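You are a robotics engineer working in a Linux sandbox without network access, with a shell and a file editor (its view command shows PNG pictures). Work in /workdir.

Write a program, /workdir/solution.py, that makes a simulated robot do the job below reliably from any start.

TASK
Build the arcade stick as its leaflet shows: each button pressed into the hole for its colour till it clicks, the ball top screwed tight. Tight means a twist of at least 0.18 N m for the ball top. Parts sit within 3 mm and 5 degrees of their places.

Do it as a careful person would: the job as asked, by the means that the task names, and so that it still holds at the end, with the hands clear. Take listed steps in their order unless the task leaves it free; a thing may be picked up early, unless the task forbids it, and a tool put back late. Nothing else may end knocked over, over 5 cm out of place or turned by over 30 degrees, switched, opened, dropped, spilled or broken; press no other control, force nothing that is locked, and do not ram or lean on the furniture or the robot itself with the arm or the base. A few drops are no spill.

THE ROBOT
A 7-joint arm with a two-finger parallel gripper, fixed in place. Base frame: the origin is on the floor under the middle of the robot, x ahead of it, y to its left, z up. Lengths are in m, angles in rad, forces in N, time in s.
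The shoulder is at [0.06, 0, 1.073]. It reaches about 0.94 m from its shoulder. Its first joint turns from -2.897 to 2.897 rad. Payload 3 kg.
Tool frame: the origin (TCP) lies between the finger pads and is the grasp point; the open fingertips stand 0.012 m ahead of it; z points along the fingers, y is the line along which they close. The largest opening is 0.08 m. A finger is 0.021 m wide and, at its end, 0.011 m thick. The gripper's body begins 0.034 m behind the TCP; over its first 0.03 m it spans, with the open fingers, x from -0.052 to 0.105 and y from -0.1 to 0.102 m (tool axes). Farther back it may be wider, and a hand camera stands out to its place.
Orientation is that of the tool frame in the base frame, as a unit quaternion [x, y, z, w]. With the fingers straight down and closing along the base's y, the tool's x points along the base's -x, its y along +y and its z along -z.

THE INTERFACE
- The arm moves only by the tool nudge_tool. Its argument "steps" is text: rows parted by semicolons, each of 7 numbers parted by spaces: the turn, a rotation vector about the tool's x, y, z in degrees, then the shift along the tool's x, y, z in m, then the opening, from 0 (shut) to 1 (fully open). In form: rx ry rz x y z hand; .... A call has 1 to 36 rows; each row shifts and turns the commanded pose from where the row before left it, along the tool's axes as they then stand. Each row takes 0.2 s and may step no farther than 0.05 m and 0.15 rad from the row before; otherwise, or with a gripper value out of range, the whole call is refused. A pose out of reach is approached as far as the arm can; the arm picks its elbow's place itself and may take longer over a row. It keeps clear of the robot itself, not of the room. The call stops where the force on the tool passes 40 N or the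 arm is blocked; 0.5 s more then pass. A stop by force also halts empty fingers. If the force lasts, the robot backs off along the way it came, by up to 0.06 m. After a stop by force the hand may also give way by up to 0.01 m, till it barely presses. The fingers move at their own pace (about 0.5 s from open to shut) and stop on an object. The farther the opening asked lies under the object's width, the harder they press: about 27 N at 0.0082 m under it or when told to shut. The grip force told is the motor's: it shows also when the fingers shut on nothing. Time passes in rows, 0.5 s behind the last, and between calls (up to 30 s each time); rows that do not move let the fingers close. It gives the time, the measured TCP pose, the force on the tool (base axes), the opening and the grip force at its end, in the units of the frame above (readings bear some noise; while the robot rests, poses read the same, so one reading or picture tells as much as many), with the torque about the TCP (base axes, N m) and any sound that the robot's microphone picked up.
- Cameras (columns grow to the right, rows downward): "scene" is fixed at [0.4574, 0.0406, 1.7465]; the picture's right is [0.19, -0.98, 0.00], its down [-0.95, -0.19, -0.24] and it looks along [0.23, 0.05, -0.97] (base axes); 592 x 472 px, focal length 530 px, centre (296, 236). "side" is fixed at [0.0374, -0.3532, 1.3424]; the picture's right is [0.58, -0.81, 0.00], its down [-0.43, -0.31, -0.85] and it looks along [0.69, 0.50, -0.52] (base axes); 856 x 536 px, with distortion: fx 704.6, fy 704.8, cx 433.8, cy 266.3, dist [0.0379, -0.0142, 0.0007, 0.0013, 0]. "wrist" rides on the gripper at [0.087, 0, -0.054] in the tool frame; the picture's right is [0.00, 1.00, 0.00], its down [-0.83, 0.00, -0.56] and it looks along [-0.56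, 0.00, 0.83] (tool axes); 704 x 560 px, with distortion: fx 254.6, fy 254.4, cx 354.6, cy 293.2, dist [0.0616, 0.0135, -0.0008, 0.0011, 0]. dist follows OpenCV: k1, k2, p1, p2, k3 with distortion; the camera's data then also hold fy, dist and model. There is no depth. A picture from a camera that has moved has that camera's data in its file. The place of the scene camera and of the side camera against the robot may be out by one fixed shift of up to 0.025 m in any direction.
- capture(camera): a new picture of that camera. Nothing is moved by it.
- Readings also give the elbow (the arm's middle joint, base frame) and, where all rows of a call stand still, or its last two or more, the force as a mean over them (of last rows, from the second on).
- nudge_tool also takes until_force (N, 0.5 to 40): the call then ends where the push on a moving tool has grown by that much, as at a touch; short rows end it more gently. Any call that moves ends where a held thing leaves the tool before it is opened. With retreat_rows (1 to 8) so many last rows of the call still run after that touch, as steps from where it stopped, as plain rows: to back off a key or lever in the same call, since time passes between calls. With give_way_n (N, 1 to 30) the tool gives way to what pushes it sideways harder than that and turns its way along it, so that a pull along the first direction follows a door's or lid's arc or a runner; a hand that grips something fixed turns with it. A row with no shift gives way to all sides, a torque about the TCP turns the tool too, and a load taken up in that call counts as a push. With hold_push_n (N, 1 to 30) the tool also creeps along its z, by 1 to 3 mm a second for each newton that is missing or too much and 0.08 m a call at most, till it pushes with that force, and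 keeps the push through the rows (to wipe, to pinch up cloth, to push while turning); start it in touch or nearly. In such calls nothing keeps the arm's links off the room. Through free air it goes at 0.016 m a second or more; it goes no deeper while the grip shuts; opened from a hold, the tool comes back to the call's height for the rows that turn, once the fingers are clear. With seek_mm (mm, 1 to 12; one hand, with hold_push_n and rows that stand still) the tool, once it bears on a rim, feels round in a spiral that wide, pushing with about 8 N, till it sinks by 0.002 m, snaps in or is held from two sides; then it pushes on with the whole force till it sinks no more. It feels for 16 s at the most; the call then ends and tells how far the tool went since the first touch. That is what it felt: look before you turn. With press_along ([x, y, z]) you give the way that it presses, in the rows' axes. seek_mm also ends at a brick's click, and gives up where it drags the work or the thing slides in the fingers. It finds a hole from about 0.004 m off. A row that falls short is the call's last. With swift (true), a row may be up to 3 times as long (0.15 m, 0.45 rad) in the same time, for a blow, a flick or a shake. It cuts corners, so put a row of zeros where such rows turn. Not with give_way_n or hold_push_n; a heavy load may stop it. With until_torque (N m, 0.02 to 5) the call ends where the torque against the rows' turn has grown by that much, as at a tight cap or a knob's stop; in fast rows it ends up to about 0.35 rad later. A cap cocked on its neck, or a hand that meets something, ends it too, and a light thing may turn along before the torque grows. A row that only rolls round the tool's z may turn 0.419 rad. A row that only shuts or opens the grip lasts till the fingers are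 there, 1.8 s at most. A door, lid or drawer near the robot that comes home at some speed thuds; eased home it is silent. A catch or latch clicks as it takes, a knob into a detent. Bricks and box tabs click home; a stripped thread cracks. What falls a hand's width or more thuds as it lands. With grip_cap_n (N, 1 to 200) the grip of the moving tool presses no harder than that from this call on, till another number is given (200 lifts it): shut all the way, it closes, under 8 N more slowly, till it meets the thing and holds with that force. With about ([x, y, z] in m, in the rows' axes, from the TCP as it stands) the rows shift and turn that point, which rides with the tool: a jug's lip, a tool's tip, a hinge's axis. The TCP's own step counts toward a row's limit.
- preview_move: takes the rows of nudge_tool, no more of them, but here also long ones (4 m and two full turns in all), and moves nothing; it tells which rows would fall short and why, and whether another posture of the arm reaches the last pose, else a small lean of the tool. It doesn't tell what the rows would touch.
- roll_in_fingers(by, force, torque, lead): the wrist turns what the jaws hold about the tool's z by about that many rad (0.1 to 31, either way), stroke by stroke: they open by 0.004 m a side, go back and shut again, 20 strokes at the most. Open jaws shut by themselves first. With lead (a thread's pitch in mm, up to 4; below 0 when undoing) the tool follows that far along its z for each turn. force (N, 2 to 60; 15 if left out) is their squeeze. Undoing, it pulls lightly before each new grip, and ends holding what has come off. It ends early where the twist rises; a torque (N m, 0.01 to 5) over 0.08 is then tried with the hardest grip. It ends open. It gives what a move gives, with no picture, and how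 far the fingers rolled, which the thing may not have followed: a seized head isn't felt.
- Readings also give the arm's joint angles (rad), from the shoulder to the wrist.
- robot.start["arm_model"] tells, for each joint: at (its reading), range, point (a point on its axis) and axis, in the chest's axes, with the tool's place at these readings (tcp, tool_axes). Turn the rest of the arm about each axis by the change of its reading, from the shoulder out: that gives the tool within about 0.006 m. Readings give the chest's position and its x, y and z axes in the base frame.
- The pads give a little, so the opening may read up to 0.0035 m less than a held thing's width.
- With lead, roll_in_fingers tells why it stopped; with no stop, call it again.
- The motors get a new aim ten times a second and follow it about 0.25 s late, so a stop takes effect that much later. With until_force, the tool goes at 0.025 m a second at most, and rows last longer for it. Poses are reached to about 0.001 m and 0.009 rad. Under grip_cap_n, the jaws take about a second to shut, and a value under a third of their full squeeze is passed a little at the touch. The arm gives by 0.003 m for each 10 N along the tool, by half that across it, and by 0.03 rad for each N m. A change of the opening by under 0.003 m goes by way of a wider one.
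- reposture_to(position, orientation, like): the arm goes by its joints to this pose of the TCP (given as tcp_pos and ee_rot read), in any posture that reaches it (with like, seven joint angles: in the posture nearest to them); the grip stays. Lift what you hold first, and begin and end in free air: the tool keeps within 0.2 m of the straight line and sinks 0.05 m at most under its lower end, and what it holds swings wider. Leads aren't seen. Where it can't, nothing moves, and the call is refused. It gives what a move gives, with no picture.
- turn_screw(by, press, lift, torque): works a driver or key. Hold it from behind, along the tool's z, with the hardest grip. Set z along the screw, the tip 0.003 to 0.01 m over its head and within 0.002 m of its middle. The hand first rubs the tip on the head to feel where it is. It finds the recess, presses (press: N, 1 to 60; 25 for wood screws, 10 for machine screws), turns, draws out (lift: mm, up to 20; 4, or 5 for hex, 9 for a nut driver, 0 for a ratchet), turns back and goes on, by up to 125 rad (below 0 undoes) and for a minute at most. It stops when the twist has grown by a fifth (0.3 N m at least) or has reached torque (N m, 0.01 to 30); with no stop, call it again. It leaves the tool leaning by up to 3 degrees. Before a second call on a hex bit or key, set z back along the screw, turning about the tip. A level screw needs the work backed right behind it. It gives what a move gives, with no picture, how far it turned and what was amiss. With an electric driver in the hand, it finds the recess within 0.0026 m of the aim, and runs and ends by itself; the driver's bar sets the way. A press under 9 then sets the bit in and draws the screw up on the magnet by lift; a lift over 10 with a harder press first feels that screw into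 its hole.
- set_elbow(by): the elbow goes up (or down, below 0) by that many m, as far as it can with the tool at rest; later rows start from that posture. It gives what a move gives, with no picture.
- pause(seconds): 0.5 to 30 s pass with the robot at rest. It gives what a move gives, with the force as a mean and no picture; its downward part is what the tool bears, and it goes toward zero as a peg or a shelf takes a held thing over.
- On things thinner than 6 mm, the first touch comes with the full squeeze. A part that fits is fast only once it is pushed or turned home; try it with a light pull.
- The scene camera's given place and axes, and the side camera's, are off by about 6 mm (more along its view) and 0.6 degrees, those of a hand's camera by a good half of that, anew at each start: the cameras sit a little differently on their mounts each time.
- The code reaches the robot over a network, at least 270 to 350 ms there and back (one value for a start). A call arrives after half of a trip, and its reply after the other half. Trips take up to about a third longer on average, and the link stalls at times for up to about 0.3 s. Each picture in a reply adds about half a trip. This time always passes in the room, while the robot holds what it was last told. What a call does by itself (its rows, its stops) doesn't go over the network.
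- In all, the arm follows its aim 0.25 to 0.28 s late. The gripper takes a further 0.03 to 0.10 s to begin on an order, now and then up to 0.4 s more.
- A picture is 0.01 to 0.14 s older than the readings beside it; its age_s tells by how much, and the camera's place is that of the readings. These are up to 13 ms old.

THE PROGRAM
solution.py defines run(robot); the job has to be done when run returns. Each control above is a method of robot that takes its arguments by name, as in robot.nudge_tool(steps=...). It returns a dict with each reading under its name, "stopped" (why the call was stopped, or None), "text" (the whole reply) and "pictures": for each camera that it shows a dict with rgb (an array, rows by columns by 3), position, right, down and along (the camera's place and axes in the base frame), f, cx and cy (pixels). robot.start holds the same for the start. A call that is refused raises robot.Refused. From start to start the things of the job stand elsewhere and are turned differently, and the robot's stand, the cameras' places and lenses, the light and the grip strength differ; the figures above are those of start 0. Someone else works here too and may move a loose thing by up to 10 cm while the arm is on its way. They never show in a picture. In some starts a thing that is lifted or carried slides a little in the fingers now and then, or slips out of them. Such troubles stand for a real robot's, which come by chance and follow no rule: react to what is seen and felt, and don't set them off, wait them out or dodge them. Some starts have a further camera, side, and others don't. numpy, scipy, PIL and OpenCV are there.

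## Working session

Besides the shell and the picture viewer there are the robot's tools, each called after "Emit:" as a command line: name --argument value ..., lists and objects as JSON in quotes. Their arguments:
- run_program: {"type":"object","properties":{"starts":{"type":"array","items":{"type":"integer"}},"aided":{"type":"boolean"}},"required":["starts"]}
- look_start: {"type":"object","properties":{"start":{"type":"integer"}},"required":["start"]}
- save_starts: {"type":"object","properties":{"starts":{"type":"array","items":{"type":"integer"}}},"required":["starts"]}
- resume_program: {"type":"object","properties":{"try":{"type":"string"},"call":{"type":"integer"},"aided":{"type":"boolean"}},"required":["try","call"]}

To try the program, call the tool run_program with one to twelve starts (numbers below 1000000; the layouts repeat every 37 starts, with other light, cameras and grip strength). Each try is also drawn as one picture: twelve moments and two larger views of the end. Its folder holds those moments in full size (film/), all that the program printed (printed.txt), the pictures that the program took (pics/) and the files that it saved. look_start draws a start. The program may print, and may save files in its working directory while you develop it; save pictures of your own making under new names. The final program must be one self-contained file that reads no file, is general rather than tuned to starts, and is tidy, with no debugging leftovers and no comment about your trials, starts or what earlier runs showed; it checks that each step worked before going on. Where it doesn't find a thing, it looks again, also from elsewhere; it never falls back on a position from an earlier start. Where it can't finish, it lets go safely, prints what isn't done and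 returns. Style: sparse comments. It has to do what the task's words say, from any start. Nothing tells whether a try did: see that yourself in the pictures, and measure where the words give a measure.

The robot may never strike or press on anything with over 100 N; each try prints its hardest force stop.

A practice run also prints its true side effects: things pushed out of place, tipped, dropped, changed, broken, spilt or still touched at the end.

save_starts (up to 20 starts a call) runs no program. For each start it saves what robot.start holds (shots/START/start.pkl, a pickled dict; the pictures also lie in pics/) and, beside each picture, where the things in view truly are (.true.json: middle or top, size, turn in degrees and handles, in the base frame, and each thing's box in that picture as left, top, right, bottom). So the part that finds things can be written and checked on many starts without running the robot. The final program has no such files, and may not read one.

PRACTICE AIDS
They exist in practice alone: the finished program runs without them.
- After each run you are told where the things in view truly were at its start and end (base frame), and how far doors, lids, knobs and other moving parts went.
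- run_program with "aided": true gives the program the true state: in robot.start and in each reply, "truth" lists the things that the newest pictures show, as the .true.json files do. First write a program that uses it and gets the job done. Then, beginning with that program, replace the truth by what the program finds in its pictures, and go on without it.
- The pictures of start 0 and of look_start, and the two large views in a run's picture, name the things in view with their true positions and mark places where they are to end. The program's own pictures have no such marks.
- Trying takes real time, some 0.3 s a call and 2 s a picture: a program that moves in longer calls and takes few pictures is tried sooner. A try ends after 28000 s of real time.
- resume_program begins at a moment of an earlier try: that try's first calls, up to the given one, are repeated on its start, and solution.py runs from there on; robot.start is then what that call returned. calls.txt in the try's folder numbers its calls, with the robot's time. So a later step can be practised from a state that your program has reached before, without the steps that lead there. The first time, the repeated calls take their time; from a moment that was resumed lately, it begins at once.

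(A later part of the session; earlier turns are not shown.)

```bash
cd /workdir; cat src/a_see.py | head -420
```

```text
"""Assembles the arcade stick: nine buttons, then the shaft sleeve, the dust washer and the ball top.

All is measured with the wrist camera, which is first calibrated on the case's panel.
A tool pose is (x, y, z, yaw, pitch); the fingers always close along a level line.
"""
import copy
from dataclasses import dataclass, field
from itertools import chain, product

import cv2
import numpy as np
from scipy.ndimage import map_coordinates
from scipy.spatial.transform import Rotation

MM = 0.001
UP = np.array([0.0, 0.0, 1.0])
USUAL_DESK_HEIGHT = 0.74
SIGHT_OFFSET = 1.4 * MM * UP  # the panel's edges look this much lower than they feel

# The case, in its own frame: x runs from the stick to the buttons, z up from the panel.
CASE_HALF = np.array([143, 98]) * MM
PANEL_HALF = np.array([141.8, 96.7]) * MM
CASE_HEIGHT = 53.6 * MM
HOLES = np.array([(-32, 66, 0), (2, 6, 0), (35.5, 20, 0), (71.5, 20, 0), (107.5, 14, 0),
                  (-5, -33, 0), (28.5, -19, 0), (64.5, -19, 0), (100.5, -25, 0)]) * MM
HOLE_RADII = np.array([12] + [15] * 8) * MM
STRIPES = np.array([(-130, 98, -62.4, -68.7), (-130, 54, -72.2, -78.5), (-130, 12, -82, -88.3)]) * MM
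SHAFT = np.array([-84.5, -8, 0]) * MM
SHAFT_HEIGHT = 37 * MM
BUTTON_DEPTH = 18 * MM
STAND_HALF = np.array([100, 27.5]) * MM
STAND_HEIGHT, PEG_HEIGHT, PEG_PITCH, WASHER_REST = 11 * MM, 27 * MM, 65 * MM, 22 * MM

# The leaflet's order: start button, far row, near row, each row from the stick's side.
BUTTON_PLAN = ("start", "teal", "orange", "purple", "yellow", "purple", "yellow", "teal", "orange")

# Chroma is (a, b) = (log R/G, log B/G) against the panel's white. A colour is where all its i*a + j*b > k.
WOOD = np.array([0.20, -0.23])
COLOURS = {"teal": [(-0.75, -0.66, 0.13), (-1, 0, -0.04)],
           "purple": [(0.75, 0.66, 0.20), (-0.3, 1, 0.02)],
           "red": [(1, 0, 0.55), (0.45, 1, 0), (0.2, -1, 0)],
           "orange": [(0.65, -0.76, 0.60), (-0.55, -1, 0), (1, 0.49, 0)],
           "yellow": [(0, -1, 0.56), (-1, -0.38, 0), (1, 0, -0.05)]}


class Shape:
    """A turned part, given as (height, radius) rings in mm from its underside up. Its foot stands in shade
    and mirrors the desk, so the outline there is trusted less."""

    def __init__(self, colour, rings, grip_height, foot=1.0):
        rings = np.array(rings) * MM
        self.colour, self.grip_height = colour, grip_height * MM
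        self.height, self.radius = rings.max(0)
        self.points = np.concatenate([np.c_[r * circle(36), np.full(36, h - self.height / 2)] for h, r in rings])
        self.lean = (self.radius - rings[0, 1]) / self.height * 1.4  # of its axis, when it lies
        self.trust = np.repeat(np.where(rings[:, 0] < 10 * MM, foot, 1.0), 36)

    def at(self, centre, axis=UP):
        mirror = axis + UP * np.copysign(1, axis[2])
        return centre + self.points @ (2 * np.outer(mirror, mirror) / (mirror @ mirror) - np.eye(3)) * np.sign(mirror[2])


@dataclass(eq=False)
class Part:
    kind: str
    centre: np.ndarray
    axis: np.ndarray = field(default_factory=UP.copy)
    match: float = 0.0
    blur: float = 4 * MM  # how far out its place may be
    sight: np.ndarray = None  # the way to the camera that first saw it here
    confirmed: bool = False  # seen at the same place from two sides

    @property
    def shape(self):
        return SHAPES.get(self.kind, SPHERE)

    @property
    def stands(self):
        return self.axis[2] > 0.95

    @property
    def points(self):
        return self.shape.at(self.centre, self.axis)


def unit(v):
    return v / np.linalg.norm(v, axis=-1, keepdims=True)


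def distance(a, b):
    return float(np.linalg.norm(a[:2] - b[:2]))


def wrap(angle):
    return (angle + np.pi) % (2 * np.pi) - np.pi


def circle(n):
    angles = np.arange(n) * 2 * np.pi / n
    return np.c_[np.cos(angles), np.sin(angles)]


def about_z(angle):
    c, s = np.cos(angle), np.sin(angle)
    return np.array([[c, -s, 0], [s, c, 0], [0, 0, 1]])


def lattice(*ticks):
    return np.stack(np.meshgrid(*ticks, indexing="ij"), -1).reshape(-1, len(ticks))


def to_world(frame, points):
    """A frame is (x, y, z, yaw)."""
    return frame[:3] + points @ about_z(frame[3]).T


def to_local(frame, points):
    return (points - frame[:3]) @ about_z(frame[3])


def box_distance(points, half):
    d = np.abs(points[..., :2]) - half
    return np.linalg.norm(np.maximum(d, 0), axis=-1) + np.minimum(d.max(-1), 0)


def prism(beside, above):
    """The distance to an upright solid from those to its side and to its top."""
    return np.where((beside > 0) & (above > 0), np.hypot(beside, above), np.maximum(beside, above))


def disc(radius):
    size = 2 * int(round(radius)) + 1
    return cv2.getStructuringElement(cv2.MORPH_ELLIPSE, (size, size))


def depth_inside(mask):
    return cv2.distanceTransform(mask.astype(np.uint8), cv2.DIST_L2, 5)


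def opened(mask, radius):
    return cv2.morphologyEx(mask.astype(np.uint8), cv2.MORPH_OPEN, disc(radius)) > 0


def filled(mask, area):
    """The mask with its gaps of less than that area filled in."""
    return ~large_patches(~mask, min(area, np.count_nonzero(~mask) / 2))


def large_patches(mask, area):
    _, labels, stats, _ = cv2.connectedComponentsWithStats(mask.astype(np.uint8))
    return mask.astype(bool) & (stats[labels, cv2.CC_STAT_AREA] >= area)


BUTTON_RINGS = [(0, 14.3), (18, 14.7), (18, 16.5), (21, 16.5), (25.5, 12.3), (26, 8)]
BALL_RINGS = [(15.5 + 17.5 * np.sin(a), 17.5 * np.cos(a)) for a in np.radians(np.linspace(-62.3, 90, 17))]
SHAPES = {colour: Shape(colour, BUTTON_RINGS, 26.5, 0.4) for colour in ("teal", "orange", "purple", "yellow")}
SHAPES.update(start=Shape("black", [(h, r - 3) for h, r in BUTTON_RINGS], 26.5, 0.05),
              sleeve=Shape("black", [(0, 7), (28, 7)], 25, 0.3),
              washer=Shape("grey", [(0, 20), (2, 20)], 7),
              ball=Shape("red", BALL_RINGS, 18.5, 0.4))
SPHERE = Shape("red", [(17.5 + 17.5 * np.sin(a), 17.5 * np.cos(a)) for a in np.radians(np.linspace(-90, 90, 19))], 0)


def finger_points(gap):
    """Surface points of both fingers in the tool frame."""
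    outline = [(0, 12), (5.5, 12), (11, 12), (0, 4), (11, 4), (0, -4), (11, -4), (16, -4), (22, -4), (0, -13), (22, -13),
               (22, -23), (0, -34), (26, -34)]
    finger = np.array([(x, y + gap / 2 / MM, z) for x in (-10.5, 0, 10.5) for y, z in outline]) * MM
    return np.stack([finger, finger * [1, -1, 1]])


def panel_edges():
    """Points on the panel's edges, their normals towards the white, and which hole or flange each is on (or -1)."""
    rings = zip([*HOLES, *HOLES], [*HOLE_RADII, *HOLE_RADII + 1.5 * MM])
    pieces = [(hole[:2] + r * circle(24), circle(24), i) for i, (hole, r) in enumerate(rings)]

    def line(a, b, normal, inset):
        length = distance(np.array(a), np.array(b))
        t = np.linspace(inset, length - inset, max(2, int(length / (7 * MM))))[:, None] / length
        pieces.append((a + t * np.subtract(b, a), np.tile(normal, (len(t), 1)), -1))

    x, y = PANEL_HALF
    for s in (-1, 1):
        line((-x, s * y), (x, s * y), (0, -s), 16 * MM)
        line((s * x, -y), (s * x, y), (-s, 0), 16 * MM)
    for left, right, top, bottom in STRIPES:
        line((left, top), (right, top), (0, 1), 8 * MM)
        line((left, bottom), (right, bottom), (0, -1), 10 * MM)
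    points, normals = (np.concatenate([np.pad(p[k], ((0, 0), (0, 1))) for p in pieces]) for k in (0, 1))
    return points, normals, np.concatenate([np.full(len(p[0]), p[2]) for p in pieces])


EDGE_POINTS, EDGE_NORMALS, EDGE_RINGS = panel_edges()
ON_FLANGE = EDGE_RINGS >= len(HOLES)
CASE_CORNERS = lattice(CASE_HALF[0] * np.array([-1, 1]), CASE_HALF[1] * np.array([-1, 1]), [-CASE_HEIGHT, 0])


class View:
    """A wrist picture with its camera model and the pixels that the hand covers."""

    def __init__(self, picture, tool_position, tool_axes, gap):
        u, _, vt = np.linalg.svd(np.c_[picture["right"], picture["down"], picture["along"]])
        self.given = np.array(picture["position"], float), u @ vt
        self.focal = np.array([picture["f"], picture.get("fy", picture["f"])])
        self.middle = np.array([picture["cx"], picture["cy"]])
        self.dist = np.array(picture.get("dist", np.zeros(5)), float)
        self.tool_position, self.tool_axes, self.gap = tool_position, tool_axes, gap
        rgb = picture["rgb"].astype(np.float32)
        self.whiteness = cv2.GaussianBlur(rgb.min(2), (0, 0), 0.5)
        self.rgb = cv2.GaussianBlur(rgb, (0, 0), 0.8)

    def aim(self, correction):
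        position, axes = self.given
        self.position = position + axes @ correction[:3] + SIGHT_OFFSET
        self.axes = axes @ Rotation.from_rotvec(correction[3:]).as_matrix()

    def prepare(self, correction, white):
        self.aim(correction)
        balanced = self.rgb * (white.mean() / white).astype(np.float32)
        logs = np.log(balanced + 6)
        self.chroma = logs[..., [0, 2]] - logs[..., [1]]
        self.light = balanced.max(2)
        self.warmth = balanced[..., 0] - balanced[..., 2]
        self.neutral = np.linalg.norm(self.chroma, axis=2) < 0.13
        self.wood = np.linalg.norm(self.chroma - 1.25 * WOOD, axis=2) < 0.17
        self.level = np.percentile(self.light[self.wood], 70) if self.wood.mean() > 0.02 else np.median(self.light)
        self.wood &= self.light > 0.25 * self.level
        self.hand = self.cover(self.from_tool(finger_points(self.gap)), 3)
        self.hand[int(self.project(self.from_tool([0.022, 0, -0.034]))[1]):] = True
        self.hidden, self.panel, self.panel_height = self.hand, self.hand, 0.0

    def from_tool(self, points):
        return self.tool_position + np.asarray(points) @ self.tool_axes.T

    def project(self, points):
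        local = (points - self.position) @ self.axes
        xy = np.clip(local[..., :2] / np.maximum(local[..., 2:], 1e-4), -3, 3)
        x, y, r = xy[..., 0], xy[..., 1], (xy ** 2).sum(-1)
        k1, k2, p1, p2, k3 = self.dist
        gain = 1 + np.minimum(r, 4) * (k1 + np.minimum(r, 4) * (k2 + np.minimum(r, 4) * k3))
        bent = np.stack([x * gain + 2 * p1 * x * y + p2 * (r + 2 * x * x),
                         y * gain + 2 * p2 * x * y + p1 * (r + 2 * y * y)], -1)
        return bent * self.focal + self.middle

    def ray(self, pixel):
        normalised = ((np.asarray(pixel, float) - self.middle) / self.focal).reshape(1, 1, 2)
        return unit(self.axes @ np.append(cv2.undistortPoints(normalised, np.eye(3), self.dist).ravel(), 1))

    def on_plane(self, pixel, z):
        ray = self.ray(pixel)
        return self.position + ray * (z - self.position[2]) / min(ray[2], -1e-3)

    def scale(self, point):
        """Pixels to the metre at a point."""
        return self.focal[0] / np.maximum((point - self.position) @ self.axes[:, 2], 0.01)

    def cover(self, solids, grow=0):
        """The pixels that convex solids, given by points, take up."""
        mask = np.zeros(self.light.shape, np.uint8)
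        for points in solids:
            hull = cv2.convexHull(np.round(self.project(points) * 8).astype(np.int32))
            cv2.fillConvexPoly(mask, hull, 1, shift=3)
        return depth_inside(mask == 0) <= grow if grow else mask > 0

    def sample(self, image, points, outside=0.0):
        """An image's values where points (rows x columns x 3) are seen."""
        uv = self.project(points).astype(np.float32)
        return cv2.remap(image.astype(np.float32), uv[..., 0], uv[..., 1], cv2.INTER_LINEAR, borderValue=outside)

    def around(self, points, margin):
        """The piece of this view that shows the points, with the panel counted as hiding what is below it."""
        pixels, size = self.project(points), np.array(self.light.shape[::-1])
        low = np.clip(pixels.min(0) - margin, 0, size - 2).astype(int)
        high = np.clip(pixels.max(0) + margin, low + 2, size).astype(int)
        piece = copy.copy(self)
        piece.middle = self.middle - low
        for name, image in vars(self).items():
            if getattr(image, "shape", ())[:2] == self.light.shape:
                setattr(piece, name, image[low[1]:high[1], low[0]:high[0]])
        if points[:, 2].max() < self.panel_height:
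            piece.hidden = piece.hidden | piece.panel
        return piece

    def whites(self, grid, hidden):
        """A level raster with 1 where the picture is white, -1 where it is not and 0 where it shows nothing."""
        white = self.neutral & (self.light > 0.35 * np.percentile(self.light, 90))
        return self.sample((2.0 * white - 1) * ~hidden, grid.points)

    def mask(self, colour):
        light, hidden = self.light / self.level, self.hidden
        if colour in COLOURS:
            return np.all([self.chroma @ (i, j) > k for i, j, k in COLOURS[colour]], 0) & (light > 0.13) & ~hidden
        cold = self.warmth < 0.095 * self.level if colour == "black" else self.chroma @ unit(WOOD) < 0.17
        coloured = opened(self.mask("teal") | self.mask("purple"), 2)
        return cold & (light < 0.62) & (depth_inside(~coloured) > 3) & ~hidden


class Grid:
    """A square raster on a level plane."""

    def __init__(self, centre, z, half, step):
        ticks = np.arange(-half, half + step / 2, step)
        self.step, self.corner = step, np.array(centre[:2]) - half
        self.points = lattice(centre[0] + ticks, centre[1] + ticks, [z]).reshape(len(ticks), len(ticks), 3)

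    def read(self, image, points):
        index = np.moveaxis((points[..., :2] - self.corner) / self.step, -1, 0)
        return map_coordinates(image, index, order=1, mode="nearest")

    def distance_to(self, mask):
        return np.minimum(depth_inside(~mask) - depth_inside(mask), 1000) * self.step

    def search(self, image, pattern, half, turns, reach=np.inf):
        """The frame in which pattern(local points) agrees best with an image, and the agreement."""
        offsets = Grid((0, 0), 0, np.ceil(half / self.step) * self.step, self.step).points
        margin = len(offsets) // 2
        padded = np.pad(image.astype(np.float32), margin)
        too_far = np.linalg.norm(self.points - self.points.mean((0, 1)), axis=-1) > reach

        def attempt(yaw):
            scores = cv2.matchTemplate(padded, pattern(offsets @ about_z(yaw)).astype(np.float32), cv2.TM_CCORR)
            scores[too_far] = -1
            return float(scores.max()), np.append(self.points[np.unravel_index(scores.argmax(), scores.shape)], yaw)

        _, frame = max(map(attempt, turns), key=lambda found: found[0])
        score, frame = max(map(attempt, frame[3] + np.radians(np.arange(-4, 5))), key=lambda found: found[0])
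        return frame, score


def contrast(inside, outside):
    return inside / inside.sum() - outside / outside.sum()


def panel_pattern(points):
    x, y = points[..., 0], points[..., 1]
    marks = (np.linalg.norm(points[..., None, :] - HOLES, axis=-1) < HOLE_RADII).any(-1)
    for left, right, top, bottom in STRIPES:
        marks |= (x > left) & (x < right) & (y < top + MM) & (y > bottom - MM)
    edge = box_distance(points, PANEL_HALF)
    return contrast((edge < 0) & ~marks, 2.0 * marks + ((edge > 0) & (edge < 10 * MM)))


def stand_pattern(points):
    edge = box_distance(points, STAND_HALF)
    return contrast(edge < 0, (edge > 2 * MM) & (edge < 14 * MM))


def trace_edges(view, case, chosen, reach):
    """Where the chosen panel edges are in a picture, searching reach metres to both sides."""
    start = view.project(to_world(case, EDGE_POINTS[chosen]))
    span = view.project(to_world(case, EDGE_POINTS[chosen] + reach * EDGE_NORMALS[chosen])) - start
    tangent = view.project(to_world(case, EDGE_POINTS[chosen] + MM * np.cross(UP, EDGE_NORMALS[chosen]))) - start
    normal = unit(tangent[:, ::-1] * [1, -1])
    normal *= np.sign((normal * span).sum(1))[:, None]
    t = np.linspace(-1, 1, 41) * np.maximum((normal * span).sum(1), 2.0)[:, None]
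    dark, bright = (map_coordinates(view.whiteness, (start[:, None] + (t + d)[..., None] * normal[:, None]).T[::-1],
                                    order=1, mode="nearest").T for d in (-0.8, 0.8))
    rise = (bright - dark) / (bright.max(1, keepdims=True) + 10)
    peak = (rise * (1 - 0.3 * np.linspace(-1, 1, 41) ** 2)).argmax(1)[:, None]
    top, place = np.take_along_axis(rise, peak, 1), np.take_along_axis(t, peak, 1)
    weight = np.maximum(rise - 0.6 * top, 0) * (np.abs(t - place) < 2) + 1e-9
    found = start + ((weight * t).sum(1) / weight.sum(1))[:, None] * normal
    good = (top[:, 0] > 0.12) & (peak[:, 0] % 40 > 0)
    return chosen[good], found[good], normal[good]


def edge_errors(view, case, traced, bias):
    chosen, found, normal = traced
    return ((view.project(to_world(case, EDGE_POINTS[chosen])) - found) * normal).sum(1) - bias


def solve(errors, start, scale=0.5, rounds=8):
    """Robust least squares for parameters of the order of millimetres."""
    x = np.array(start, float)
    for _ in range(rounds):
        now = errors(x)
        slopes = np.array([(errors(x + step) - now) * 100 for step in np.eye(len(x)) * MM / 100])
        weighted = slopes / (1 + (now / max(scale, np.median(np.abs(now)))) ** 2)
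        step = np.linalg.solve(weighted @ slopes.T + 0.02 * np.eye(len(x)), weighted @ now)
        x -= step * MM
        if np.abs(step).max() < 0.02:
            break
    return x


def outline_fit(view, part, pose, start):
    """Fits pose(parameters) -> (centre, axis) of a part to the outline of its colour in a picture."""
    shape, directions, x = part.shape, circle(32), np.append(start, 0.0)
    piece = view.around(part.points, 16 * MM * view.scale(part.centre) + 8)
    mask, trust = piece.mask(shape.colour), np.maximum(shape.trust, pose(start)[1][2] < 0.95)
    for slack in (7 * MM, 4 * MM, 2.5 * MM):
        points = shape.at(*pose(x[:-1]))
        blob = mask & piece.cover([points], max(2, slack * piece.scale(part.centre)))
        blob = large_patches(opened(blob, 1), 0.1 * blob.sum())
        if blob.sum() < 10:
            return Part(part.kind, part.centre, part.axis)
        pixels, seen = piece.project(points), (np.argwhere(blob)[:, ::-1] @ directions.T).max(0) + 0.3
        outermost = (pixels @ directions.T).argmax(0)
        beyond = np.round(pixels[outermost] + 3 * directions).T[::-1]
        weight = trust[outermost] * (1 - map_coordinates(piece.hidden.astype(np.uint8), beyond, order=0, cval=1))

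        def errors(x):
            extent = (piece.project(shape.at(*pose(x[:-1]))) @ directions.T).max(0)
            return np.append((extent + x[-1] / MM - seen) * weight, [x[-1] / MM] * 2)

        x = solve(errors, x, 1.0, 4)
    fitted = Part(part.kind, *pose(x[:-1]))
    fitted.match = overlap(piece, mask, fitted)
    return fitted


def looks_dark(view, part, surroundings):
    """Tells a dark part from a shadow, and the washer from the others by its hole."""
    inside = view.cover([part.points]) & ~view.hidden & view.mask(part.shape.colour)
    if not inside.any():
        return False
    light, around = np.percentile(view.light[inside], 30), np.median(view.light[surroundings])
    middle = view.sample(view.mask("grey"), part.centre + np.array([[[0, 0, part.shape.height / 2 - 2 * MM]]]))[0, 0]
    if part.kind == "washer":
        return light < 0.8 * around and middle < 0.5 + 0.6 * (view.panel_height < part.centre[2])
```

```bash
cd /workdir; sed -n 420,790p src/a_see.py
```

```text
        return light < 0.8 * around and middle < 0.5 + 0.6 * (view.panel_height < part.centre[2])
    return light < 0.55 * around and (part.kind == "sleeve" or not part.stands or middle > 0.5)


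def overlap(view, mask, part):
    """How well a part's outline agrees with a mask, up to 1."""
    inside = view.cover([part.points])
    near = view.cover([part.points], max(3, 7 * MM * view.scale(part.centre))) & ~view.hidden
    if part.stands:
        near &= mask | ~inside | view.cover([part.points[part.shape.trust > 0.1]])
    if (inside & near).sum() < 0.3 * inside.sum() or not (mask & inside).any():
        return 0.0
    hull = np.zeros(mask.shape, np.uint8)
    cv2.fillConvexPoly(hull, cv2.convexHull(cv2.findNonZero((mask & inside).astype(np.uint8))), 1)
    common = 0.75 * ((hull > 0) & near).sum() + 0.25 * (mask & inside).sum()
    return float(common / ((inside | mask) & near).sum())


def ball_axis(view, ball):
    """The ball's axis if a picture shows its threaded hole, else None."""
    steps = np.arange(3000) + 0.5
    z, turn = 1 - steps / 1500, steps * np.pi * (3 - np.sqrt(5))
    holes = np.c_[np.sqrt(1 - z * z) * np.cos(turn), np.sqrt(1 - z * z) * np.sin(turn), z]
    sphere = outline_fit(view, Part("sphere", ball.centre), lambda x: (x, UP), ball.centre).centre
    holes = holes[holes @ unit(view.position - sphere) > 0.4]
    across = unit(np.cross(holes, UP))
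    ring = circle(10) @ np.stack([across, np.cross(holes, across)], 1)
    inner, outer = (view.sample(view.rgb[..., 0], sphere + 15.5 * MM * holes[:, None] + r * ring) for r in (1.5 * MM, 5.5 * MM))
    darkness = 1 - (inner.mean(1) + 5) / (np.sort(outer, 1)[:, 1] + 5)
    return -holes[darkness.argmax()] if darkness.max() > 0.3 else None


class Scene:
    """What is known of the desk and the things on it."""

    def __init__(self):
        self.correction, self.edge_bias, self.white = np.zeros(6), 0.0, np.ones(3)
        self.desk = USUAL_DESK_HEIGHT
        self.case = self.stand = self.grid = self.walls = self.votes = None
        self.loose, self.placed, self.sightings, self.case_in_doubt = [], {}, [], False

    def prepare(self, view):
        view.prepare(self.correction, self.white)
        return view

    def fitted_parts(self):
        return [Part(kind, to_world(self.case, local)) for kind, local in self.placed.values()]

    def fitted_solids(self, case):
        return [to_world(case, np.maximum(SHAPES[kind].at(local), [-1, -1, 0])) for kind, local in self.placed.values()]

    def case_solids(self):
        shaft = to_world(self.case, SHAFT + lattice([-0.005, 0.005], [-0.005, 0.005], [0, SHAFT_HEIGHT]))
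        return [to_world(self.case, CASE_CORNERS), shaft] + self.fitted_solids(self.case)

    def visible_edges(self, view, case, hidden):
        fitted, points = view.cover(self.fitted_solids(case)), to_world(case, EDGE_POINTS)
        blocked = depth_inside(~hidden) <= 3
        blocked[:6] = blocked[:, :6] = blocked[:, -6:] = True
        behind_fitted = np.where(ON_FLANGE, view.sample(fitted, to_world(case, EDGE_POINTS + 2 * MM * EDGE_NORMALS)[None]),
                                 view.sample(depth_inside(~fitted) <= 3, points[None]))
        clear = (view.sample(blocked, points[None], 1.0) + behind_fitted)[0] == 0
        taken = (EDGE_RINGS >= 0) & np.isin(EDGE_RINGS % len(HOLES), [k for k in self.placed if k in range(len(HOLES))])
        facing = (unit(to_local(case, view.position) - EDGE_POINTS) * EDGE_NORMALS).sum(1) > -0.1
        return np.flatnonzero(clear & np.where(ON_FLANGE, taken & facing, ~taken))

    def fit_case(self, view, case, hidden, free=(0, 1, 3)):
        """Refines a frame of the case; also gives the share of its edges that agree, and the traced edges."""
        case, free = case.copy(), list(free)
        for reach in (6 * MM, 4 * MM, 2.5 * MM, 1.5 * MM):
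            chosen = self.visible_edges(view, case, hidden)
            crosswise = np.abs(EDGE_NORMALS[:, 0]) > 0.7
            if min(crosswise[chosen].sum(), (~crosswise[chosen]).sum()) < 10:
                return case, 0.0, None
            traced = trace_edges(view, case, chosen, reach)
            if len(traced[0]) < 15:
                return case, 0.0, None
            case += solve(lambda x: edge_errors(view, case + x @ np.eye(4)[free], traced, self.edge_bias),
                          np.zeros(len(free))) @ np.eye(4)[free]
        tolerance = 0.8 + 0.5 * MM * view.scale(to_world(case, EDGE_POINTS[traced[0]]))
        agreeing = traced[0][np.abs(edge_errors(view, case, traced, self.edge_bias)) < tolerance]
        return case, min(group[agreeing].sum() / group[chosen].sum() for group in (crosswise, ~crosswise)), traced

    def search_case(self, view, hidden, free=(0, 1, 3)):
        z = self.desk + CASE_HEIGHT
        height = view.position[2] - z
        grid = Grid(view.position + view.axes[:, 2] * min(height, 0.3), z, min(0.25 + height, 0.6), 4 * MM)
        frame, _ = grid.search(view.whites(grid, hidden), panel_pattern, 0.19, np.radians(np.arange(0, 360, 6)))
        return self.fit_case(view, frame, hidden, free)

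    def locate_case(self, view, held=None):
        """Follows the case, which may have been moved. Tells whether it could be measured."""
        hidden = view.hand | view.cover([held.points] if held else [], 4)
        case, share, _ = self.fit_case(view, self.case, hidden)
        self.case_in_doubt = False
        if share < 0.8:
            grid = Grid(self.case, self.case[2], 0.3, 4 * MM)
            image = view.whites(grid, hidden)
            frame, score = grid.search(image, panel_pattern, 0.19, self.case[3:], 0.12)
            gain = score - (image * panel_pattern(to_local(self.case, grid.points))).sum()
            fits = [(case, share), self.fit_case(view, frame, hidden)[:2], self.search_case(view, hidden)[:2]]
            case, share = max(fits, key=lambda fit: fit[1])
            self.case_in_doubt = share <= 0.6 and gain > 0.08
        if share > 0.6:
            self.case = case
        return share > 0.6

    def take_white(self, view):
        points = lattice(np.linspace(-0.12, 0.12, 25), np.linspace(-0.05, 0.08, 14), [0])
        colours = view.sample(view.rgb, to_world(self.case, points)[None])[0]
        colours = colours[(colours.min(1) > 0.6 * np.median(colours)) & (colours.max(1) < 245)]
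        if len(colours) > 20:
            self.white = np.median(colours / colours.mean(1, keepdims=True), 0)

    def calibrate(self, views, traced):
        """Fits the camera's mount, the case and the desk's height to several views of the panel."""
        def errors(x):
            for view in views:
                view.aim(x[4:10])
            pixels = [edge_errors(view, x[:4], edges, x[10] / MM) for view, edges in zip(views, traced)]
            return np.concatenate(pixels + [x[4:7] / 0.01, x[7:10] / 0.02])

        x = solve(errors, np.r_[self.case, self.correction, 0.0], 8.0)
        for _ in range(2):
            x = solve(errors, x)
            errors(x)
            traced = [trace_edges(v, x[:4], self.visible_edges(v, x[:4], v.hand), 2 * MM) for v in views]
        worst = max(np.median(np.abs(edge_errors(v, x[:4], e, x[10] / MM))) for v, e in zip(views, traced))
        if worst < 0.6:
            self.case, self.correction, self.edge_bias = x[:4], x[4:10], x[10] / MM
            self.desk = x[2] - CASE_HEIGHT
        return worst < 0.6

    def floor_under(self, point, kind=None):
        """The height at which a part of this kind rests at this place."""
        if box_distance(to_local(self.case, point), PANEL_HALF) < 0:
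            return self.case[2]
        if self.stand is not None and box_distance(to_local(self.stand, point), STAND_HALF) < 0:
            on_peg = kind == "washer" and distance(point, self.stand) < 28 * MM
            return self.desk + (WASHER_REST if on_peg else STAND_HEIGHT)
        return self.desk

    def hide_known(self, view, held=None):
        """Marks the pixels in which no loose part can be made out."""
        holes = [to_world(self.case, hole + np.pad(r * circle(24), ((0, 0), (0, 1))))
                 for hole, r in zip(HOLES, HOLE_RADII)]
        panel = to_world(self.case, CASE_CORNERS[1::2] * [0.96, 0.94, 0])
        view.panel, view.panel_height = view.cover([panel]), self.case[2]
        sides = view.cover(self.case_solids()[:1], 2) & ~view.panel
        view.hidden = view.hand | sides | view.cover(holes + self.case_solids()[1:] + ([held.points] if held else []), 2)

    def shows_in_place(self, view, kind, local):
        """Whether a picture shows a part of this kind at a place of the case."""
        points = to_world(self.case, SHAPES[kind].at(local))
        piece = view.around(points, 12 * MM * view.scale(points[0]))
        piece.hidden = piece.hand | piece.cover(self.fitted_solids(self.case), 1)
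        inside = piece.cover([points[points[:, 2] > self.case[2] - MM]]) & ~piece.hidden
        around = piece.cover([points], 9 * MM * view.scale(points[0])) & piece.panel & ~piece.hidden
        shown = piece.mask(SHAPES[kind].colour) & (piece.light < 0.6 * np.percentile(piece.light[around], 70)
                                                   if SHAPES[kind].colour not in COLOURS and around.any() else True)
        return shown[inside].sum() / max(inside.sum(), 1)

    def count_loose(self, kind):
        return max(BUTTON_PLAN.count(kind), 1) - sum(fitted == kind for fitted, _ in self.placed.values())

    def detect(self, view, among_clutter=False):
        """The loose parts that a picture shows."""
        found, highlight = [], (20 * MM * view.focal[0] / (view.position[2] - self.desk)) ** 2
        for colour in [*COLOURS, "black", "grey"]:
            kinds = [kind for kind in SHAPES if SHAPES[kind].colour == colour and self.count_loose(kind)]
            depth = depth_inside(filled(view.mask(colour), highlight))
            for _ in range(40 if kinds else 0):
                _, radius, _, pixel = cv2.minMaxLoc(depth)
                if radius < 1.9:
                    break
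                cv2.circle(depth, pixel, int(1.8 * radius + 2), 0, -1)
                found += [self.identify(view, kind, pixel, radius, among_clutter) for kind in kinds]
        kept = []
        for part in sorted(filter(None, found), key=lambda p: -p.match):
            if all(distance(part.centre, other.centre) > 18 * MM for other in kept):
                kept.append(part)
        return kept

    def identify(self, view, kind, pixel, radius, among_clutter):
        """The part of this kind that a blob is, if it has the size and shape and stands free."""
        shape = SHAPES[kind]
        spot = view.on_plane(pixel, self.case[2] + shape.height / 2)
        if box_distance(to_local(self.case, spot), PANEL_HALF) > 0:
            spot = view.on_plane(pixel, self.desk + 18 * MM)
        spot = view.on_plane(pixel, self.floor_under(spot, kind) + shape.height / 2)
        pixels, sight = view.scale(spot), unit(view.position - spot)
        if not 0.45 < (radius + 0.5) / pixels / shape.radius < 1.45 or sight[2] < 0.5:
            return None
        if kind != "washer" and self.floor_under(spot, "washer") > self.floor_under(spot):
            return None
        piece = view.around(shape.at(spot), 14 * MM * pixels + 5)
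        ring = piece.cover([shape.at(spot)], 12 * MM * pixels + 2) & ~piece.hidden
        ring &= ~piece.cover([shape.at(spot)], 4 * MM * pixels + 1)
        ground = piece.wood | (np.linalg.norm(piece.chroma, axis=2) > 0.45) | piece.panel
        if not ring.any() or ground[ring].mean() < 0.4 or not (among_clutter or self.in_open(view, spot)):
            return None
        part = self.fit_resting(view, Part(kind, spot))
        if part.match < (0.6 if among_clutter else 0.7) or self.shown(view, part) < 0.7:
            return None
        if shape.colour not in COLOURS and not looks_dark(piece, part, ring):
            return None
        part.sight, part.blur = sight, 10 * MM * (1.05 - part.match) + 1 / pixels / sight[2]
        return part

    def shown(self, view, part):
        """The share of a part's place that a picture shows."""
        piece = view.around(part.points, 2)
        inside = piece.cover([part.points]) & ~piece.hidden
        return inside.sum() / max(cv2.contourArea(cv2.convexHull(view.project(part.points).astype(np.float32))), 1)

    def fit_resting(self, view, part):
        """Fits a part that rests on something: standing, or lying if that agrees clearly better."""
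        shape, floor = part.shape, self.floor_under(part.centre, part.kind)
        upright = outline_fit(view, part, lambda x: (np.append(x, floor + shape.height / 2), UP), part.centre[:2])
        lay = [old.axis for old in self.loose if abs(old.axis[2]) < 0.5 and distance(old.centre, part.centre) < 0.02]
        if part.kind in ("ball", "washer") or not (lay or 0.35 < upright.match < 0.85):
            return upright

        def lying(x):
            axis = unit(about_z(x[2] * 50)[:, 0] + shape.lean * UP)
            return np.append(x[:2], floor - shape.at(0, axis)[:, 2].min()), axis

        turns = np.radians(np.arange(0, 180 if part.kind == "sleeve" else 360, 60)) / 50
        fallen = max((outline_fit(view, part, lying, np.append(upright.centre[:2], turn)) for turn in turns),
                     key=lambda fit: fit.match)
        end_on = (fallen.axis[:2] @ unit((view.position - part.centre)[:2])) ** 2
        doubt = 0.06 + 0.1 * end_on - 0.14 * bool(lay)
        return fallen if fallen.match > upright.match + doubt else upright

    def in_open(self, view, point):
        """Whether a point is over the desk, with no clutter between it and the camera."""
        if self.walls is None:
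            return True
        sight = point + np.linspace(0, 1, 40)[:, None] * (view.position - point)
        return self.grid.read(self.off_desk, point[None])[0] < -10 * MM and np.min(self.clutter_gaps(sight)) > 9 * MM

    def locate_stand(self, view):
        grid = Grid(self.case, self.desk + STAND_HEIGHT, 0.55, 3 * MM)
        usable = view.wood & ~view.hand & ~view.cover(self.case_solids(), 4)
        tint = np.clip((-view.chroma[..., 1] - 0.5 * view.chroma[..., 0] - 0.13) / 0.13, 0, 1)
        image = view.sample((2 * tint - 1) * usable, grid.points)
        frame, score = grid.search(image, stand_pattern, 0.12, np.radians(np.arange(0, 180, 6)))
        before = -1 if self.stand is None else (image * stand_pattern(to_local(self.stand, grid.points))).sum()
        if score > max(0.7, before + 0.1):
            self.stand = frame

    def update(self, view, held=None):
        """Takes in a picture; tells whether the case could be measured in it."""
        case_seen = self.locate_case(view, held)
        self.locate_stand(view)
        self.hide_known(view, held)
        found = self.detect(view)
        for old in self.loose:
            new = next((part for part in found if distance(part.centre, old.centre) < 18 * MM), None)
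            if new is not None:
                found[found.index(new)] = self.merge(view, old, new)
            elif self.count_loose(old.kind) and not self.is_gone(view, old):
                found.append(old)
        self.loose = found
        return case_seen

    def merge(self, view, old, new):
        """What to believe of two sightings at nearly one place."""
        old.blur += 0.1 * MM
        if old.kind == new.kind and old.stands == new.stands and distance(old.centre, new.centre) < old.blur + new.blur:
            confirmed, sharper = old.confirmed or old.sight @ new.sight < 0.975, min(old, new, key=lambda part: part.blur)
            sharper.sight, sharper.confirmed = old.sight, confirmed
            return sharper
        piece = view.around(old.points, 10 * MM * view.scale(old.centre))
        still_fits = overlap(piece, piece.mask(old.shape.colour), old) > new.match - 0.2
        return old if old.confirmed and old.blur < new.blur and still_fits else new

    def is_gone(self, view, part):
        if self.shown(view, part) < 0.7 or view.scale(part.centre) * part.shape.radius < 4:
            return False
        piece = view.around(part.points, 2)
        return piece.mask(part.shape.colour)[piece.cover([part.points])].mean() < 0.15

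    def gather(self, view):
        """Adds what a picture shows of the desk's top to the evidence for the map."""
        if self.grid is None:
            self.grid = Grid(self.case, self.desk, 0.72, 4 * MM)
            self.votes = np.zeros((5, *self.grid.points.shape[:2]))
        points = self.grid.points
        sight = view.sample(~(view.hand | view.cover(self.case_solids(), 2)), points) > 0.9
        sight &= unit(view.position - points)[..., 2] > 0.35
        glare = (np.linalg.norm(view.chroma - 0.6 * WOOD, axis=2) < 0.08) & (view.light > view.level)
        masks = view.wood, view.wood | glare, view.neutral & (view.light > 0.4 * view.level), ~view.neutral & ~view.wood
        self.votes += [sight * view.sample(mask, points) for mask in masks] + [sight]
        self.hide_known(view)
        self.sightings += self.detect(view, among_clutter=True)

    def map_desk(self, shoulder):
        """Finds the desk's edges and sorts what else stands on it by how high it may be."""
        grid, (wood, bare, pale, tinted, seen) = self.grid, self.votes
        top = large_patches(opened(wood > 0.6 * seen, 3), 0.01 / grid.step ** 2)
        rim = grid.points[top & (depth_inside(top) < 1.5) & (depth_inside(seen > 0) > 3)][:, :2]
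        if len(rim) < 100:
            return False
        reach = rim @ circle(1440).T
        along = circle(1440)[np.exp((reach - reach.max(0)) / (3 * MM)).sum(0).argmax()]
        normals = np.array([along, -along, along[::-1] * [1, -1], along[::-1] * [-1, 1]])
        limits = np.sort(grid.points[top][:, :2] @ normals.T, 0)[-20]
        front = np.argmax(normals @ shoulder[:2] - limits)
        closed = np.arange(4) != front
        self.walls = normals[closed], limits[closed] + 10 * MM  # a wall may stand at any edge but the front
        self.off_desk = (grid.points[..., :2] @ normals.T - limits).max(-1)

        other = (self.off_desk < -12 * MM) & (seen > 0) & (bare < 0.6)
        other &= box_distance(to_local(self.case, grid.points), CASE_HALF) > 12 * MM
        for part in self.sightings:
            if sum(p.kind == part.kind and distance(p.centre, part.centre) < 7 * MM for p in self.sightings) > 1:
                other &= np.linalg.norm(grid.points[..., :2] - part.centre[:2], axis=-1) > part.shape.radius + 18 * MM
        mat, sheet = (grid.distance_to(large_patches(opened(other & (votes > 0.6 * seen), 1), 0.012 / grid.step ** 2))
                      for votes in (tinted, pale))
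        sheet = filled(sheet < 12 * MM, np.inf) & other & (mat > 0.08)
        mat = grid.distance_to(filled(mat < 8 * MM, np.inf)) + 8 * MM
        self.map_sheets(opened(sheet, 2), -normals[front])
        self.to_mat, self.to_tall = mat, grid.distance_to(opened(other & (mat > 0) & (self.to_sheet > 0), 2))
        return True

    def map_sheets(self, cells, ahead):
        """A leaflet leans back from its front edge, over all the desk behind it."""
        depth, across = np.moveaxis(self.grid.points[..., :2] @ np.array([ahead, ahead[::-1] * [1, -1]]).T, -1, 0)
        lane = ((across - across.min()) / self.grid.step).astype(int)
        edge = np.full(lane.max() + 1, 9.0)
        np.minimum.at(edge, lane[cells], depth[cells])
        self.to_sheet = self.grid.distance_to(depth >= edge[lane])
        lanes = np.arange(len(edge)) * self.grid.step
        self.past_sheet_edge = depth - (edge + 0.25 * np.abs(lanes[:, None] - lanes)).min(1)[lane]

    def clutter_gaps(self, points):
        """Distances from points to the mat, to tall clutter and to the leaning leaflets."""
        height = points[..., 2] - self.desk
        mat, tall, sheet, past = (self.grid.read(image, points)
                                  for image in (self.to_mat, self.to_tall, self.to_sheet, self.past_sheet_edge))
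        return [prism(mat, height - 0.04), prism(tall, height - 0.17),
                np.maximum(prism(sheet, height - 0.28), 0.43 * height - 0.9 * past)]

    def room_gaps(self, points):
        """Distances from points to the walls and the clutter."""
        if self.walls is None:
            return [np.ones(points.shape[:-1])]
        normals, limits = self.walls
        return [(limits - points[..., :2] @ normals.T).min(-1), *self.clutter_gaps(points)]

    def gaps(self, points, but=None):
        """The least distance from each set of points to each kind of obstacle, less a margin for error."""
        def post(base, radius, top):
            return prism(np.linalg.norm(points[..., :2] - base[:2], axis=-1) - radius, z - top)

        def parts(some):
            return np.min([np.ones(z.shape)] + [post(p.centre, np.linalg.norm((p.points - p.centre)[:, :2], axis=1).max(),
                                                     p.points[:, 2].max()) for p in some if p is not but], 0)

        z, panel = points[..., 2], self.case[2]
        gaps = [gap - 5 * MM for gap in self.room_gaps(points)]
        gaps += [z - self.desk - MM, parts(self.loose) - 1.5 * MM, parts(self.fitted_parts()) - MM,
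                 prism(box_distance(to_local(self.case, points), CASE_HALF + 2 * MM), z - panel - 2 * MM),
                 post(to_world(self.case, SHAFT), 6 * MM, panel + SHAFT_HEIGHT + 2 * MM)]
        if self.stand is not None:
            board = prism(box_distance(to_local(self.stand, points), STAND_HALF + 2 * MM), z - self.desk - STAND_HEIGHT)
            pegs = [post(to_world(self.stand, np.array([k * PEG_PITCH, 0, 0])), 9 * MM, self.desk + PEG_HEIGHT)
                    for k in (-1, 0, 1)]
            gaps.append(np.min([board, *pegs], 0) - MM)
        return np.stack([gap.min(-1) for gap in gaps], -1)
```

```bash
cd /workdir; cat src/b_arm.py; cat src/dbg.py; cat build.py lg.py
```

```text
def tool_axes(poses):
    """Rotation matrices of poses; a pitch above zero lifts the camera's side of the hand."""
    yaw, pitch = poses[..., 3], poses[..., 4:]
    ahead = np.stack([np.cos(yaw), np.sin(yaw), np.zeros_like(yaw)], -1)
    return np.stack([np.sin(pitch) * UP - np.cos(pitch) * ahead, np.cross(UP, ahead),
                     -np.cos(pitch) * UP - np.sin(pitch) * ahead], -1)


def raised(pose, by):
    return pose + by * np.eye(5)[2]


def at_height(poses, z):
    poses = np.array(poses, float)
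    poses[..., 2] = z
    return poses


def hand_points(gap):
    """Surface points of the fingers, the palm, the camera on its stalk and the box opposite."""
    across = np.linspace(-102, 102, 19)
    x, y = lattice([-29, -19, -10, 0, 10, 19, 29], across).T
    palm = np.c_[x, y, -np.maximum(np.interp(np.abs(x), [10, 19, 29], [23, 26, 31]), np.interp(np.abs(y), [66, 102], [23, 37]))]
    pieces = [palm, lattice([-33, 33], across[::2], [-38, -65, -100]), lattice([-53, -40], [-24, -8, 8, 24], [-47, -85]),
              lattice([45, 60], [0], [-60]), lattice([72, 88, 105], [-16, 0, 16], [-49, -78])]
    return np.concatenate([np.concatenate(pieces) * MM, *finger_points(gap)])


class Arm:
    """Moves the tool, and foresees how the joints will follow it."""

    def __init__(self, robot):
        self.robot, self.heard, self.mounts = robot, "", []
        start, model = robot.start, robot.start["arm_model"]
        chest, axes = np.array(start["chest position"]), np.array(start["chest axes"])
        self.rest, self.limits = np.array(model["at"]), np.array(model["range"])
        self.pivots, self.pivot_axes = chest + model["point"] @ axes, unit(model["axis"] @ axes)
        self.rest_tool = chest + model["tcp"] @ axes, (model["tool_axes"] @ axes).T
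        self.shoulder = self.pivots[0]
        self.read(start)
        self.gap = self.width

    def read(self, reply):
        self.position, self.axes = np.array(reply["tcp_pos"]), Rotation.from_quat(reply["ee_rot"]).as_matrix()
        self.joints, self.width = np.array(reply["joint angles"]), reply["grip_width"]
        self.force = np.array(reply["ft_force"])
        self.heard += "".join(line for line in reply["text"].splitlines() if line.startswith("heard"))
        return reply["stopped"]

    def bearing(self, poses):
        return np.arctan2(poses[..., 1] - self.shoulder[1], poses[..., 0] - self.shoulder[0])

    def unwound(self, poses):
        """The poses with the yaws at which the wrist's last joint reaches them."""
        poses = np.array(poses, float)
        middle = self.bearing(poses) - self.limits[6].mean()
        poses[..., 3] = middle + wrap(poses[..., 3] - middle)
        return poses

    @property
    def pose(self):
        yaw, middle = np.arctan2(-self.axes[0, 1], self.axes[1, 1]), self.bearing(self.position) - self.joints[6]
        return np.r_[self.position, middle + wrap(yaw - middle), np.arcsin(self.axes[2, 0])]

    def capture(self):
        """A wrist picture. The camera's place is read more finely than the tool's, so it renews that too."""
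        picture = self.robot.capture(camera="wrist")["pictures"]["wrist"]
        view = View(picture, self.position, self.axes, self.width)
        position, axes = view.given
        self.mounts.append(axes.T @ np.c_[self.axes, self.position - position])
        mount = np.mean(self.mounts, 0)
        self.axes = view.tool_axes = Rotation.from_matrix(axes @ mount[:, :3]).as_matrix()
        self.position = view.tool_position = position + axes @ mount[:, 3]
        return view

    def follow(self, poses, **options):
        """Takes one row to each pose; gives the reason if it was stopped."""
        for first in range(0, len(poses), 34):
            position, axes, rows = self.position, self.axes, []
            for pose in poses[first:first + 34]:
                turned = tool_axes(pose)
                turn = Rotation.from_matrix(axes.T @ turned).as_rotvec(degrees=True)
                rows.append([*turn, *(pose[:3] - position) @ axes])
                position, axes = pose[:3], turned
            stopped = self.nudge(rows + [[0] * 6] * 2, **options)
            if stopped:
                return stopped
        return None

    def nudge(self, rows, **options):
        steps = ";".join(" ".join(f"{value:.6f}" for value in (*row, min(self.gap / 0.08, 1))) for row in rows)
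        return self.read(self.robot.nudge_tool(steps=steps, **options))

    def move(self, *waypoints, step=0.03, **options):
        poses, last = [], self.pose
        for goal in waypoints:
            change = goal - last
            rows = max(np.linalg.norm(change[:3]) / step, np.linalg.norm(change[3:]) / 0.11)
            if rows > 0.02 or goal is waypoints[-1]:
                poses += list(np.linspace(last, goal, int(np.ceil(rows)) + 1 + (rows == 0))[1:])
                last = goal
        return self.follow(poses, **options)

    def grip(self, gap):
        self.gap = gap
        self.nudge([[0] * 6] * 2)

    def chain(self, joints):
        """The pivots, their axes and the tool's place for each row of joint angles."""
        turn, shift, pivots, axes = np.tile(np.eye(3), (len(joints), 1, 1)), np.zeros((len(joints), 3)), [], []
        for pivot, axis, angles in zip(self.pivots, self.pivot_axes, (joints - self.rest).T):
            pivots.append(turn @ pivot + shift)
            axes.append(turn @ axis)
            turn = turn @ Rotation.from_rotvec(angles[:, None] * axis).as_matrix()
            shift = pivots[-1] - turn @ pivot
        return np.stack(pivots, 1), np.stack(axes, 1), turn @ self.rest_tool[0] + shift, turn @ self.rest_tool[1]

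    def foresee(self, paths):
        """For each path of poses: whether the joints can follow it, and the balls that hold the wrist on the way."""
        joints, able, balls = np.tile(self.joints, (len(paths), 1)), np.ones(len(paths), bool), []
        allowed = np.minimum(self.limits[:, 0] + 0.06, self.joints), np.maximum(self.limits[:, 1] - 0.06, self.joints)
        for poses in paths.transpose(1, 0, 2):
            for _ in range(3):
                pivots, axes, position, turn = self.chain(joints)
                error = np.c_[poses[:, :3] - position,
                              Rotation.from_matrix(tool_axes(poses) @ turn.transpose(0, 2, 1)).as_rotvec()]
                rates = np.concatenate([np.cross(axes, position[:, None] - pivots), axes], 2)
                pull = np.linalg.solve(rates.transpose(0, 2, 1) @ rates + 1e-5 * np.eye(6), error[..., None])
                joints = joints + np.clip((rates @ pull)[..., 0], -0.5, 0.5)
            able &= (np.abs(error).max(1) < 2 * MM) & ((joints >= allowed[0]) & (joints <= allowed[1])).all(1)
            wrist, forearm, side = pivots[:, 4], axes[:, 4], axes[:, 5]
            balls.append([wrist, wrist + 0.075 * side, wrist + 0.075 * side - 0.09 * forearm, wrist - 0.18 * forearm]
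                         + [position - back * turn[..., 2] for back in (0.135, 0.18, 0.225)])
        return able, np.transpose(balls, (2, 0, 1, 3)), joints

    def is_twisted(self):
        return abs(self.joints[2]) > 0.8

    def untwist(self):
        """Brings the elbow back over the line from the shoulder to the wrist."""
        bearing = self.bearing(self.position)
        upright = [bearing, -0.2, 0, self.joints[3], 0, 1.1, bearing - self.pose[3]]
        self.read(self.robot.reposture_to(position=self.position.tolist(), like=[float(q) for q in upright],
                                          orientation=Rotation.from_matrix(self.axes).as_quat().tolist()))


# ---- practice-only tracing
import pickle, time, traceback, sys
np.set_printoptions(suppress=True, precision=1, linewidth=200)
LOG = open('log.txt', 'w'); SHOTS = []
def say(*a): print(*a, file=LOG, flush=True)
class Spy:
    def __init__(s, robot): s.r = robot; s.start = robot.start; s.Refused = robot.Refused; s.truth = None; s.n = 0; s.t = 0
    def __getattr__(s, name):
        f = getattr(s.r, name)
        def call(**k):
            r = f(**k); s.n += 1
            if name == 'capture': s.truth = r.get('truth'); s.pic = r['pictures']['wrist']; return r
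            if 'tcp_pos' not in r: return r
            s.t = r['time']
            skip = ('time','tcp_pos','ee_rot','ft_force','moment','grip_width','grip_force','joint angles','elbow','joints allow','chest','stops so far')
            extra = [l for l in r['text'].split('\n') if not l.startswith(skip)]
            fr = sys._getframe(1); who = []
            while fr: who.append(fr.f_code.co_name); fr = fr.f_back
            who = [w for w in who if w in vars(Builder) and w != 'attempt'][:3]
            say(s.n, name[:5], '<'.join(who), 't%.0f' % s.t, 'rows', k.get('steps','').count(';')+1, np.array(r['tcp_pos'])*1000, 'F', r['ft_force'], 'Mz', r['moment'][2], 'w%.1f' % (r['grip_width']*1000), 'q', np.array(r['joint angles']), extra or '', r['stopped'] or '')
            return r
        return call
_look, _observe, _plan, _run = Builder.look, Builder.observe, Builder.plan, run
NAME = {'start':'small','sleeve':'shaft','washer':'dust','ball':'ball'}
def terr(b, p):
    T = [a for a in b.robot.truth or [] if a['name'].startswith(NAME.get(p.kind, 'arcade b'))]
    if not T: return ''
    a = min(T, key=lambda a: np.linalg.norm(p.centre - a['centre'])); return 'err%s tilt%d' % ((p.centre - a['centre'])*1000, a['tilt'])
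def look(b):
    v = _look(b); sc = b.scene; fr = sys._getframe(1); who = []
    while fr: who.append(fr.f_code.co_name); fr = fr.f_back
    who = [w for w in who if w in vars(Builder) and w not in ('attempt', 'observe')][:2]
    pic = dict(b.robot.pic); pic['rgb'] = cv2.imencode('.png', pic['rgb'])[1]
    SHOTS.append(dict(pic=pic, p=v.tool_position, R=v.tool_axes, w=v.gap, truth=b.robot.truth, n=b.robot.n, who=who, held=b.held and (b.held.kind, b.held.centre, b.held.axis),
        state=dict(correction=sc.correction, edge_bias=sc.edge_bias, white=sc.white, desk=sc.desk, case=sc.case, stand=sc.stand, placed=dict(sc.placed))))
    say(b.robot.n, 'LOOK #%d' % (len(SHOTS)-1), who, 'cpu%.0f' % time.process_time(), ('held ' + b.held.kind + ' ' + terr(b, b.carried())) if b.held else '')
    if b.held:
        a = min([a for a in b.robot.truth or [] if a['name'].startswith(NAME.get(b.held.kind, 'arcade b'))], key=lambda a: np.linalg.norm(b.arm.position - a['centre']), default=None)
        if a: say('    in hand', (a['centre'] - b.arm.position) @ b.arm.axes * 1000, 'believed', b.held.centre * 1000)
    return v
ORACLE = False
def observe(b):
    v = _observe(b); sc = b.scene
    if ORACLE:
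        for kind in ('start', 'sleeve', 'washer'):
            a = next((a for a in b.robot.truth or [] if a['name'].startswith(NAME[kind])), None)
            if a and sc.count_loose(kind) and not (b.held and b.held.kind == kind) and a['tilt'] < 10:
                sc.loose = [p for p in sc.loose if p.kind != kind and distance(p.centre, np.array(a['centre'])) > .015] + [Part(kind, np.array(a['centre']), UP, .9, .001, UP, True)]
    T = [a for a in b.robot.truth or [] if 'case' in a['name']]
    near = min(sc.loose, key=lambda p: distance(p.centre, b.arm.position), default=None)
    say('    case', 'DOUBT' if sc.case_in_doubt else v.case_seen, sc.case[:3]*1000, (sc.case[:2]-T[0]['centre'][:2])*1000 if T else '', 'loose', ' '.join(p.kind[:2]+'%d' % (p.match*100)+('L' if p.axis[2] < .9 else '')+('' if p.confirmed else '?') for p in sc.loose),
        ('| near %s %s %s' % (near.kind, near.centre*1000, terr(b, near))) if near and distance(near.centre, b.arm.position) < .03 else '')
    return v
def plan(b, goals, costs, gap, *a, **k):
    try: i, route = _plan(b, goals, costs, gap, *a, **k)
    except Setback:
        say('    NO PLAN', goals[0], b.gaps(goals, gap, *a, **k).max(0)*1000); raise
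    g = route[-1]; say('    plan', g[:3]*1000, 'spin %.0f pitch %.0f' % (np.degrees(g[3]-b.arm.bearing(g)), np.degrees(g[4])), 'legs', len(route), 'gaps', np.minimum(b.gaps(g[None], gap, *a, **k)[0]*1000, 99).astype(int))
    return i, route
Builder.look, Builder.observe, Builder.plan = look, observe, plan
_recover = Builder.recover
def recover(b, setback):
    print('again@%d:' % b.robot.n, setback); say('!!!! SETBACK', setback); _recover(b, setback)
Builder.recover = recover
_init = Builder.__init__
def init(b, robot):
    global B; B = b; _init(b, robot)
Builder.__init__ = init
def run(robot):
    spy = Spy(robot)
    try: _run(spy)
    except Exception: print(traceback.format_exc()[-600:]); say(traceback.format_exc())
    finally:
        print('calls', spy.n, 'pics', len(SHOTS), 'simt', spy.t, 'cpu', round(time.process_time()))
        sc = B.scene
        pickle.dump(SHOTS, open('shots.pkl', 'wb'))
        if sc.grid: pickle.dump({k: getattr(sc, k) for k in ('to_mat','to_tall','to_sheet','past_sheet_edge','off_desk','walls')} | dict(corner=sc.grid.corner), open('map.pkl', 'wb'))
import sys
parts=['a_see','b_arm','c_job']+sys.argv[1:]
text=''.join(open(f'src/{p}.py').read() for p in parts)
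compile(text,'solution.py','exec')
open('solution.py','w').write(text); print('built',parts,text.count('\n'),'lines')
import sys,re,glob
# lg.py START|dir [from] [to] [pattern]
d=sorted(glob.glob('runs/*_start%s/log.txt'%sys.argv[1]))[-1][:-8] if sys.argv[1].isdigit() else sys.argv[1]
a,b=(int(sys.argv[2]),int(sys.argv[3])) if len(sys.argv)>3 else (0,10**6)
pat=sys.argv[4] if len(sys.argv)>4 else ''
n=0
for l in open(d+'/log.txt'):
    m=re.match(r'(\d+) ',l)
    if m: n=int(m.group(1))
    if not a<=n<=b: continue
    l=re.sub(r"\['mean force[^\]]*\]'\]",'',l.rstrip())
    l=re.sub(r"'mean force[^\]]*\]',? ?",'',l)
    l=re.sub(r" q \[[^\]]*\]",'',l)
    l=re.sub(r"nudge (move<)*",'',l)
    l=re.sub(r"stopped in row (\d+): the force on the tool changed.*",r'TOUCH\1',l)
    l=re.sub(r"'stops so far[^']*',? ?",'',l).replace('[]','')
    l=re.sub(r"\s+",' ',l)
    l=re.sub(r"loose [^|]*",'',l) if 'loose' not in pat else l
    if re.search(pat,l): print(l[:200])
```

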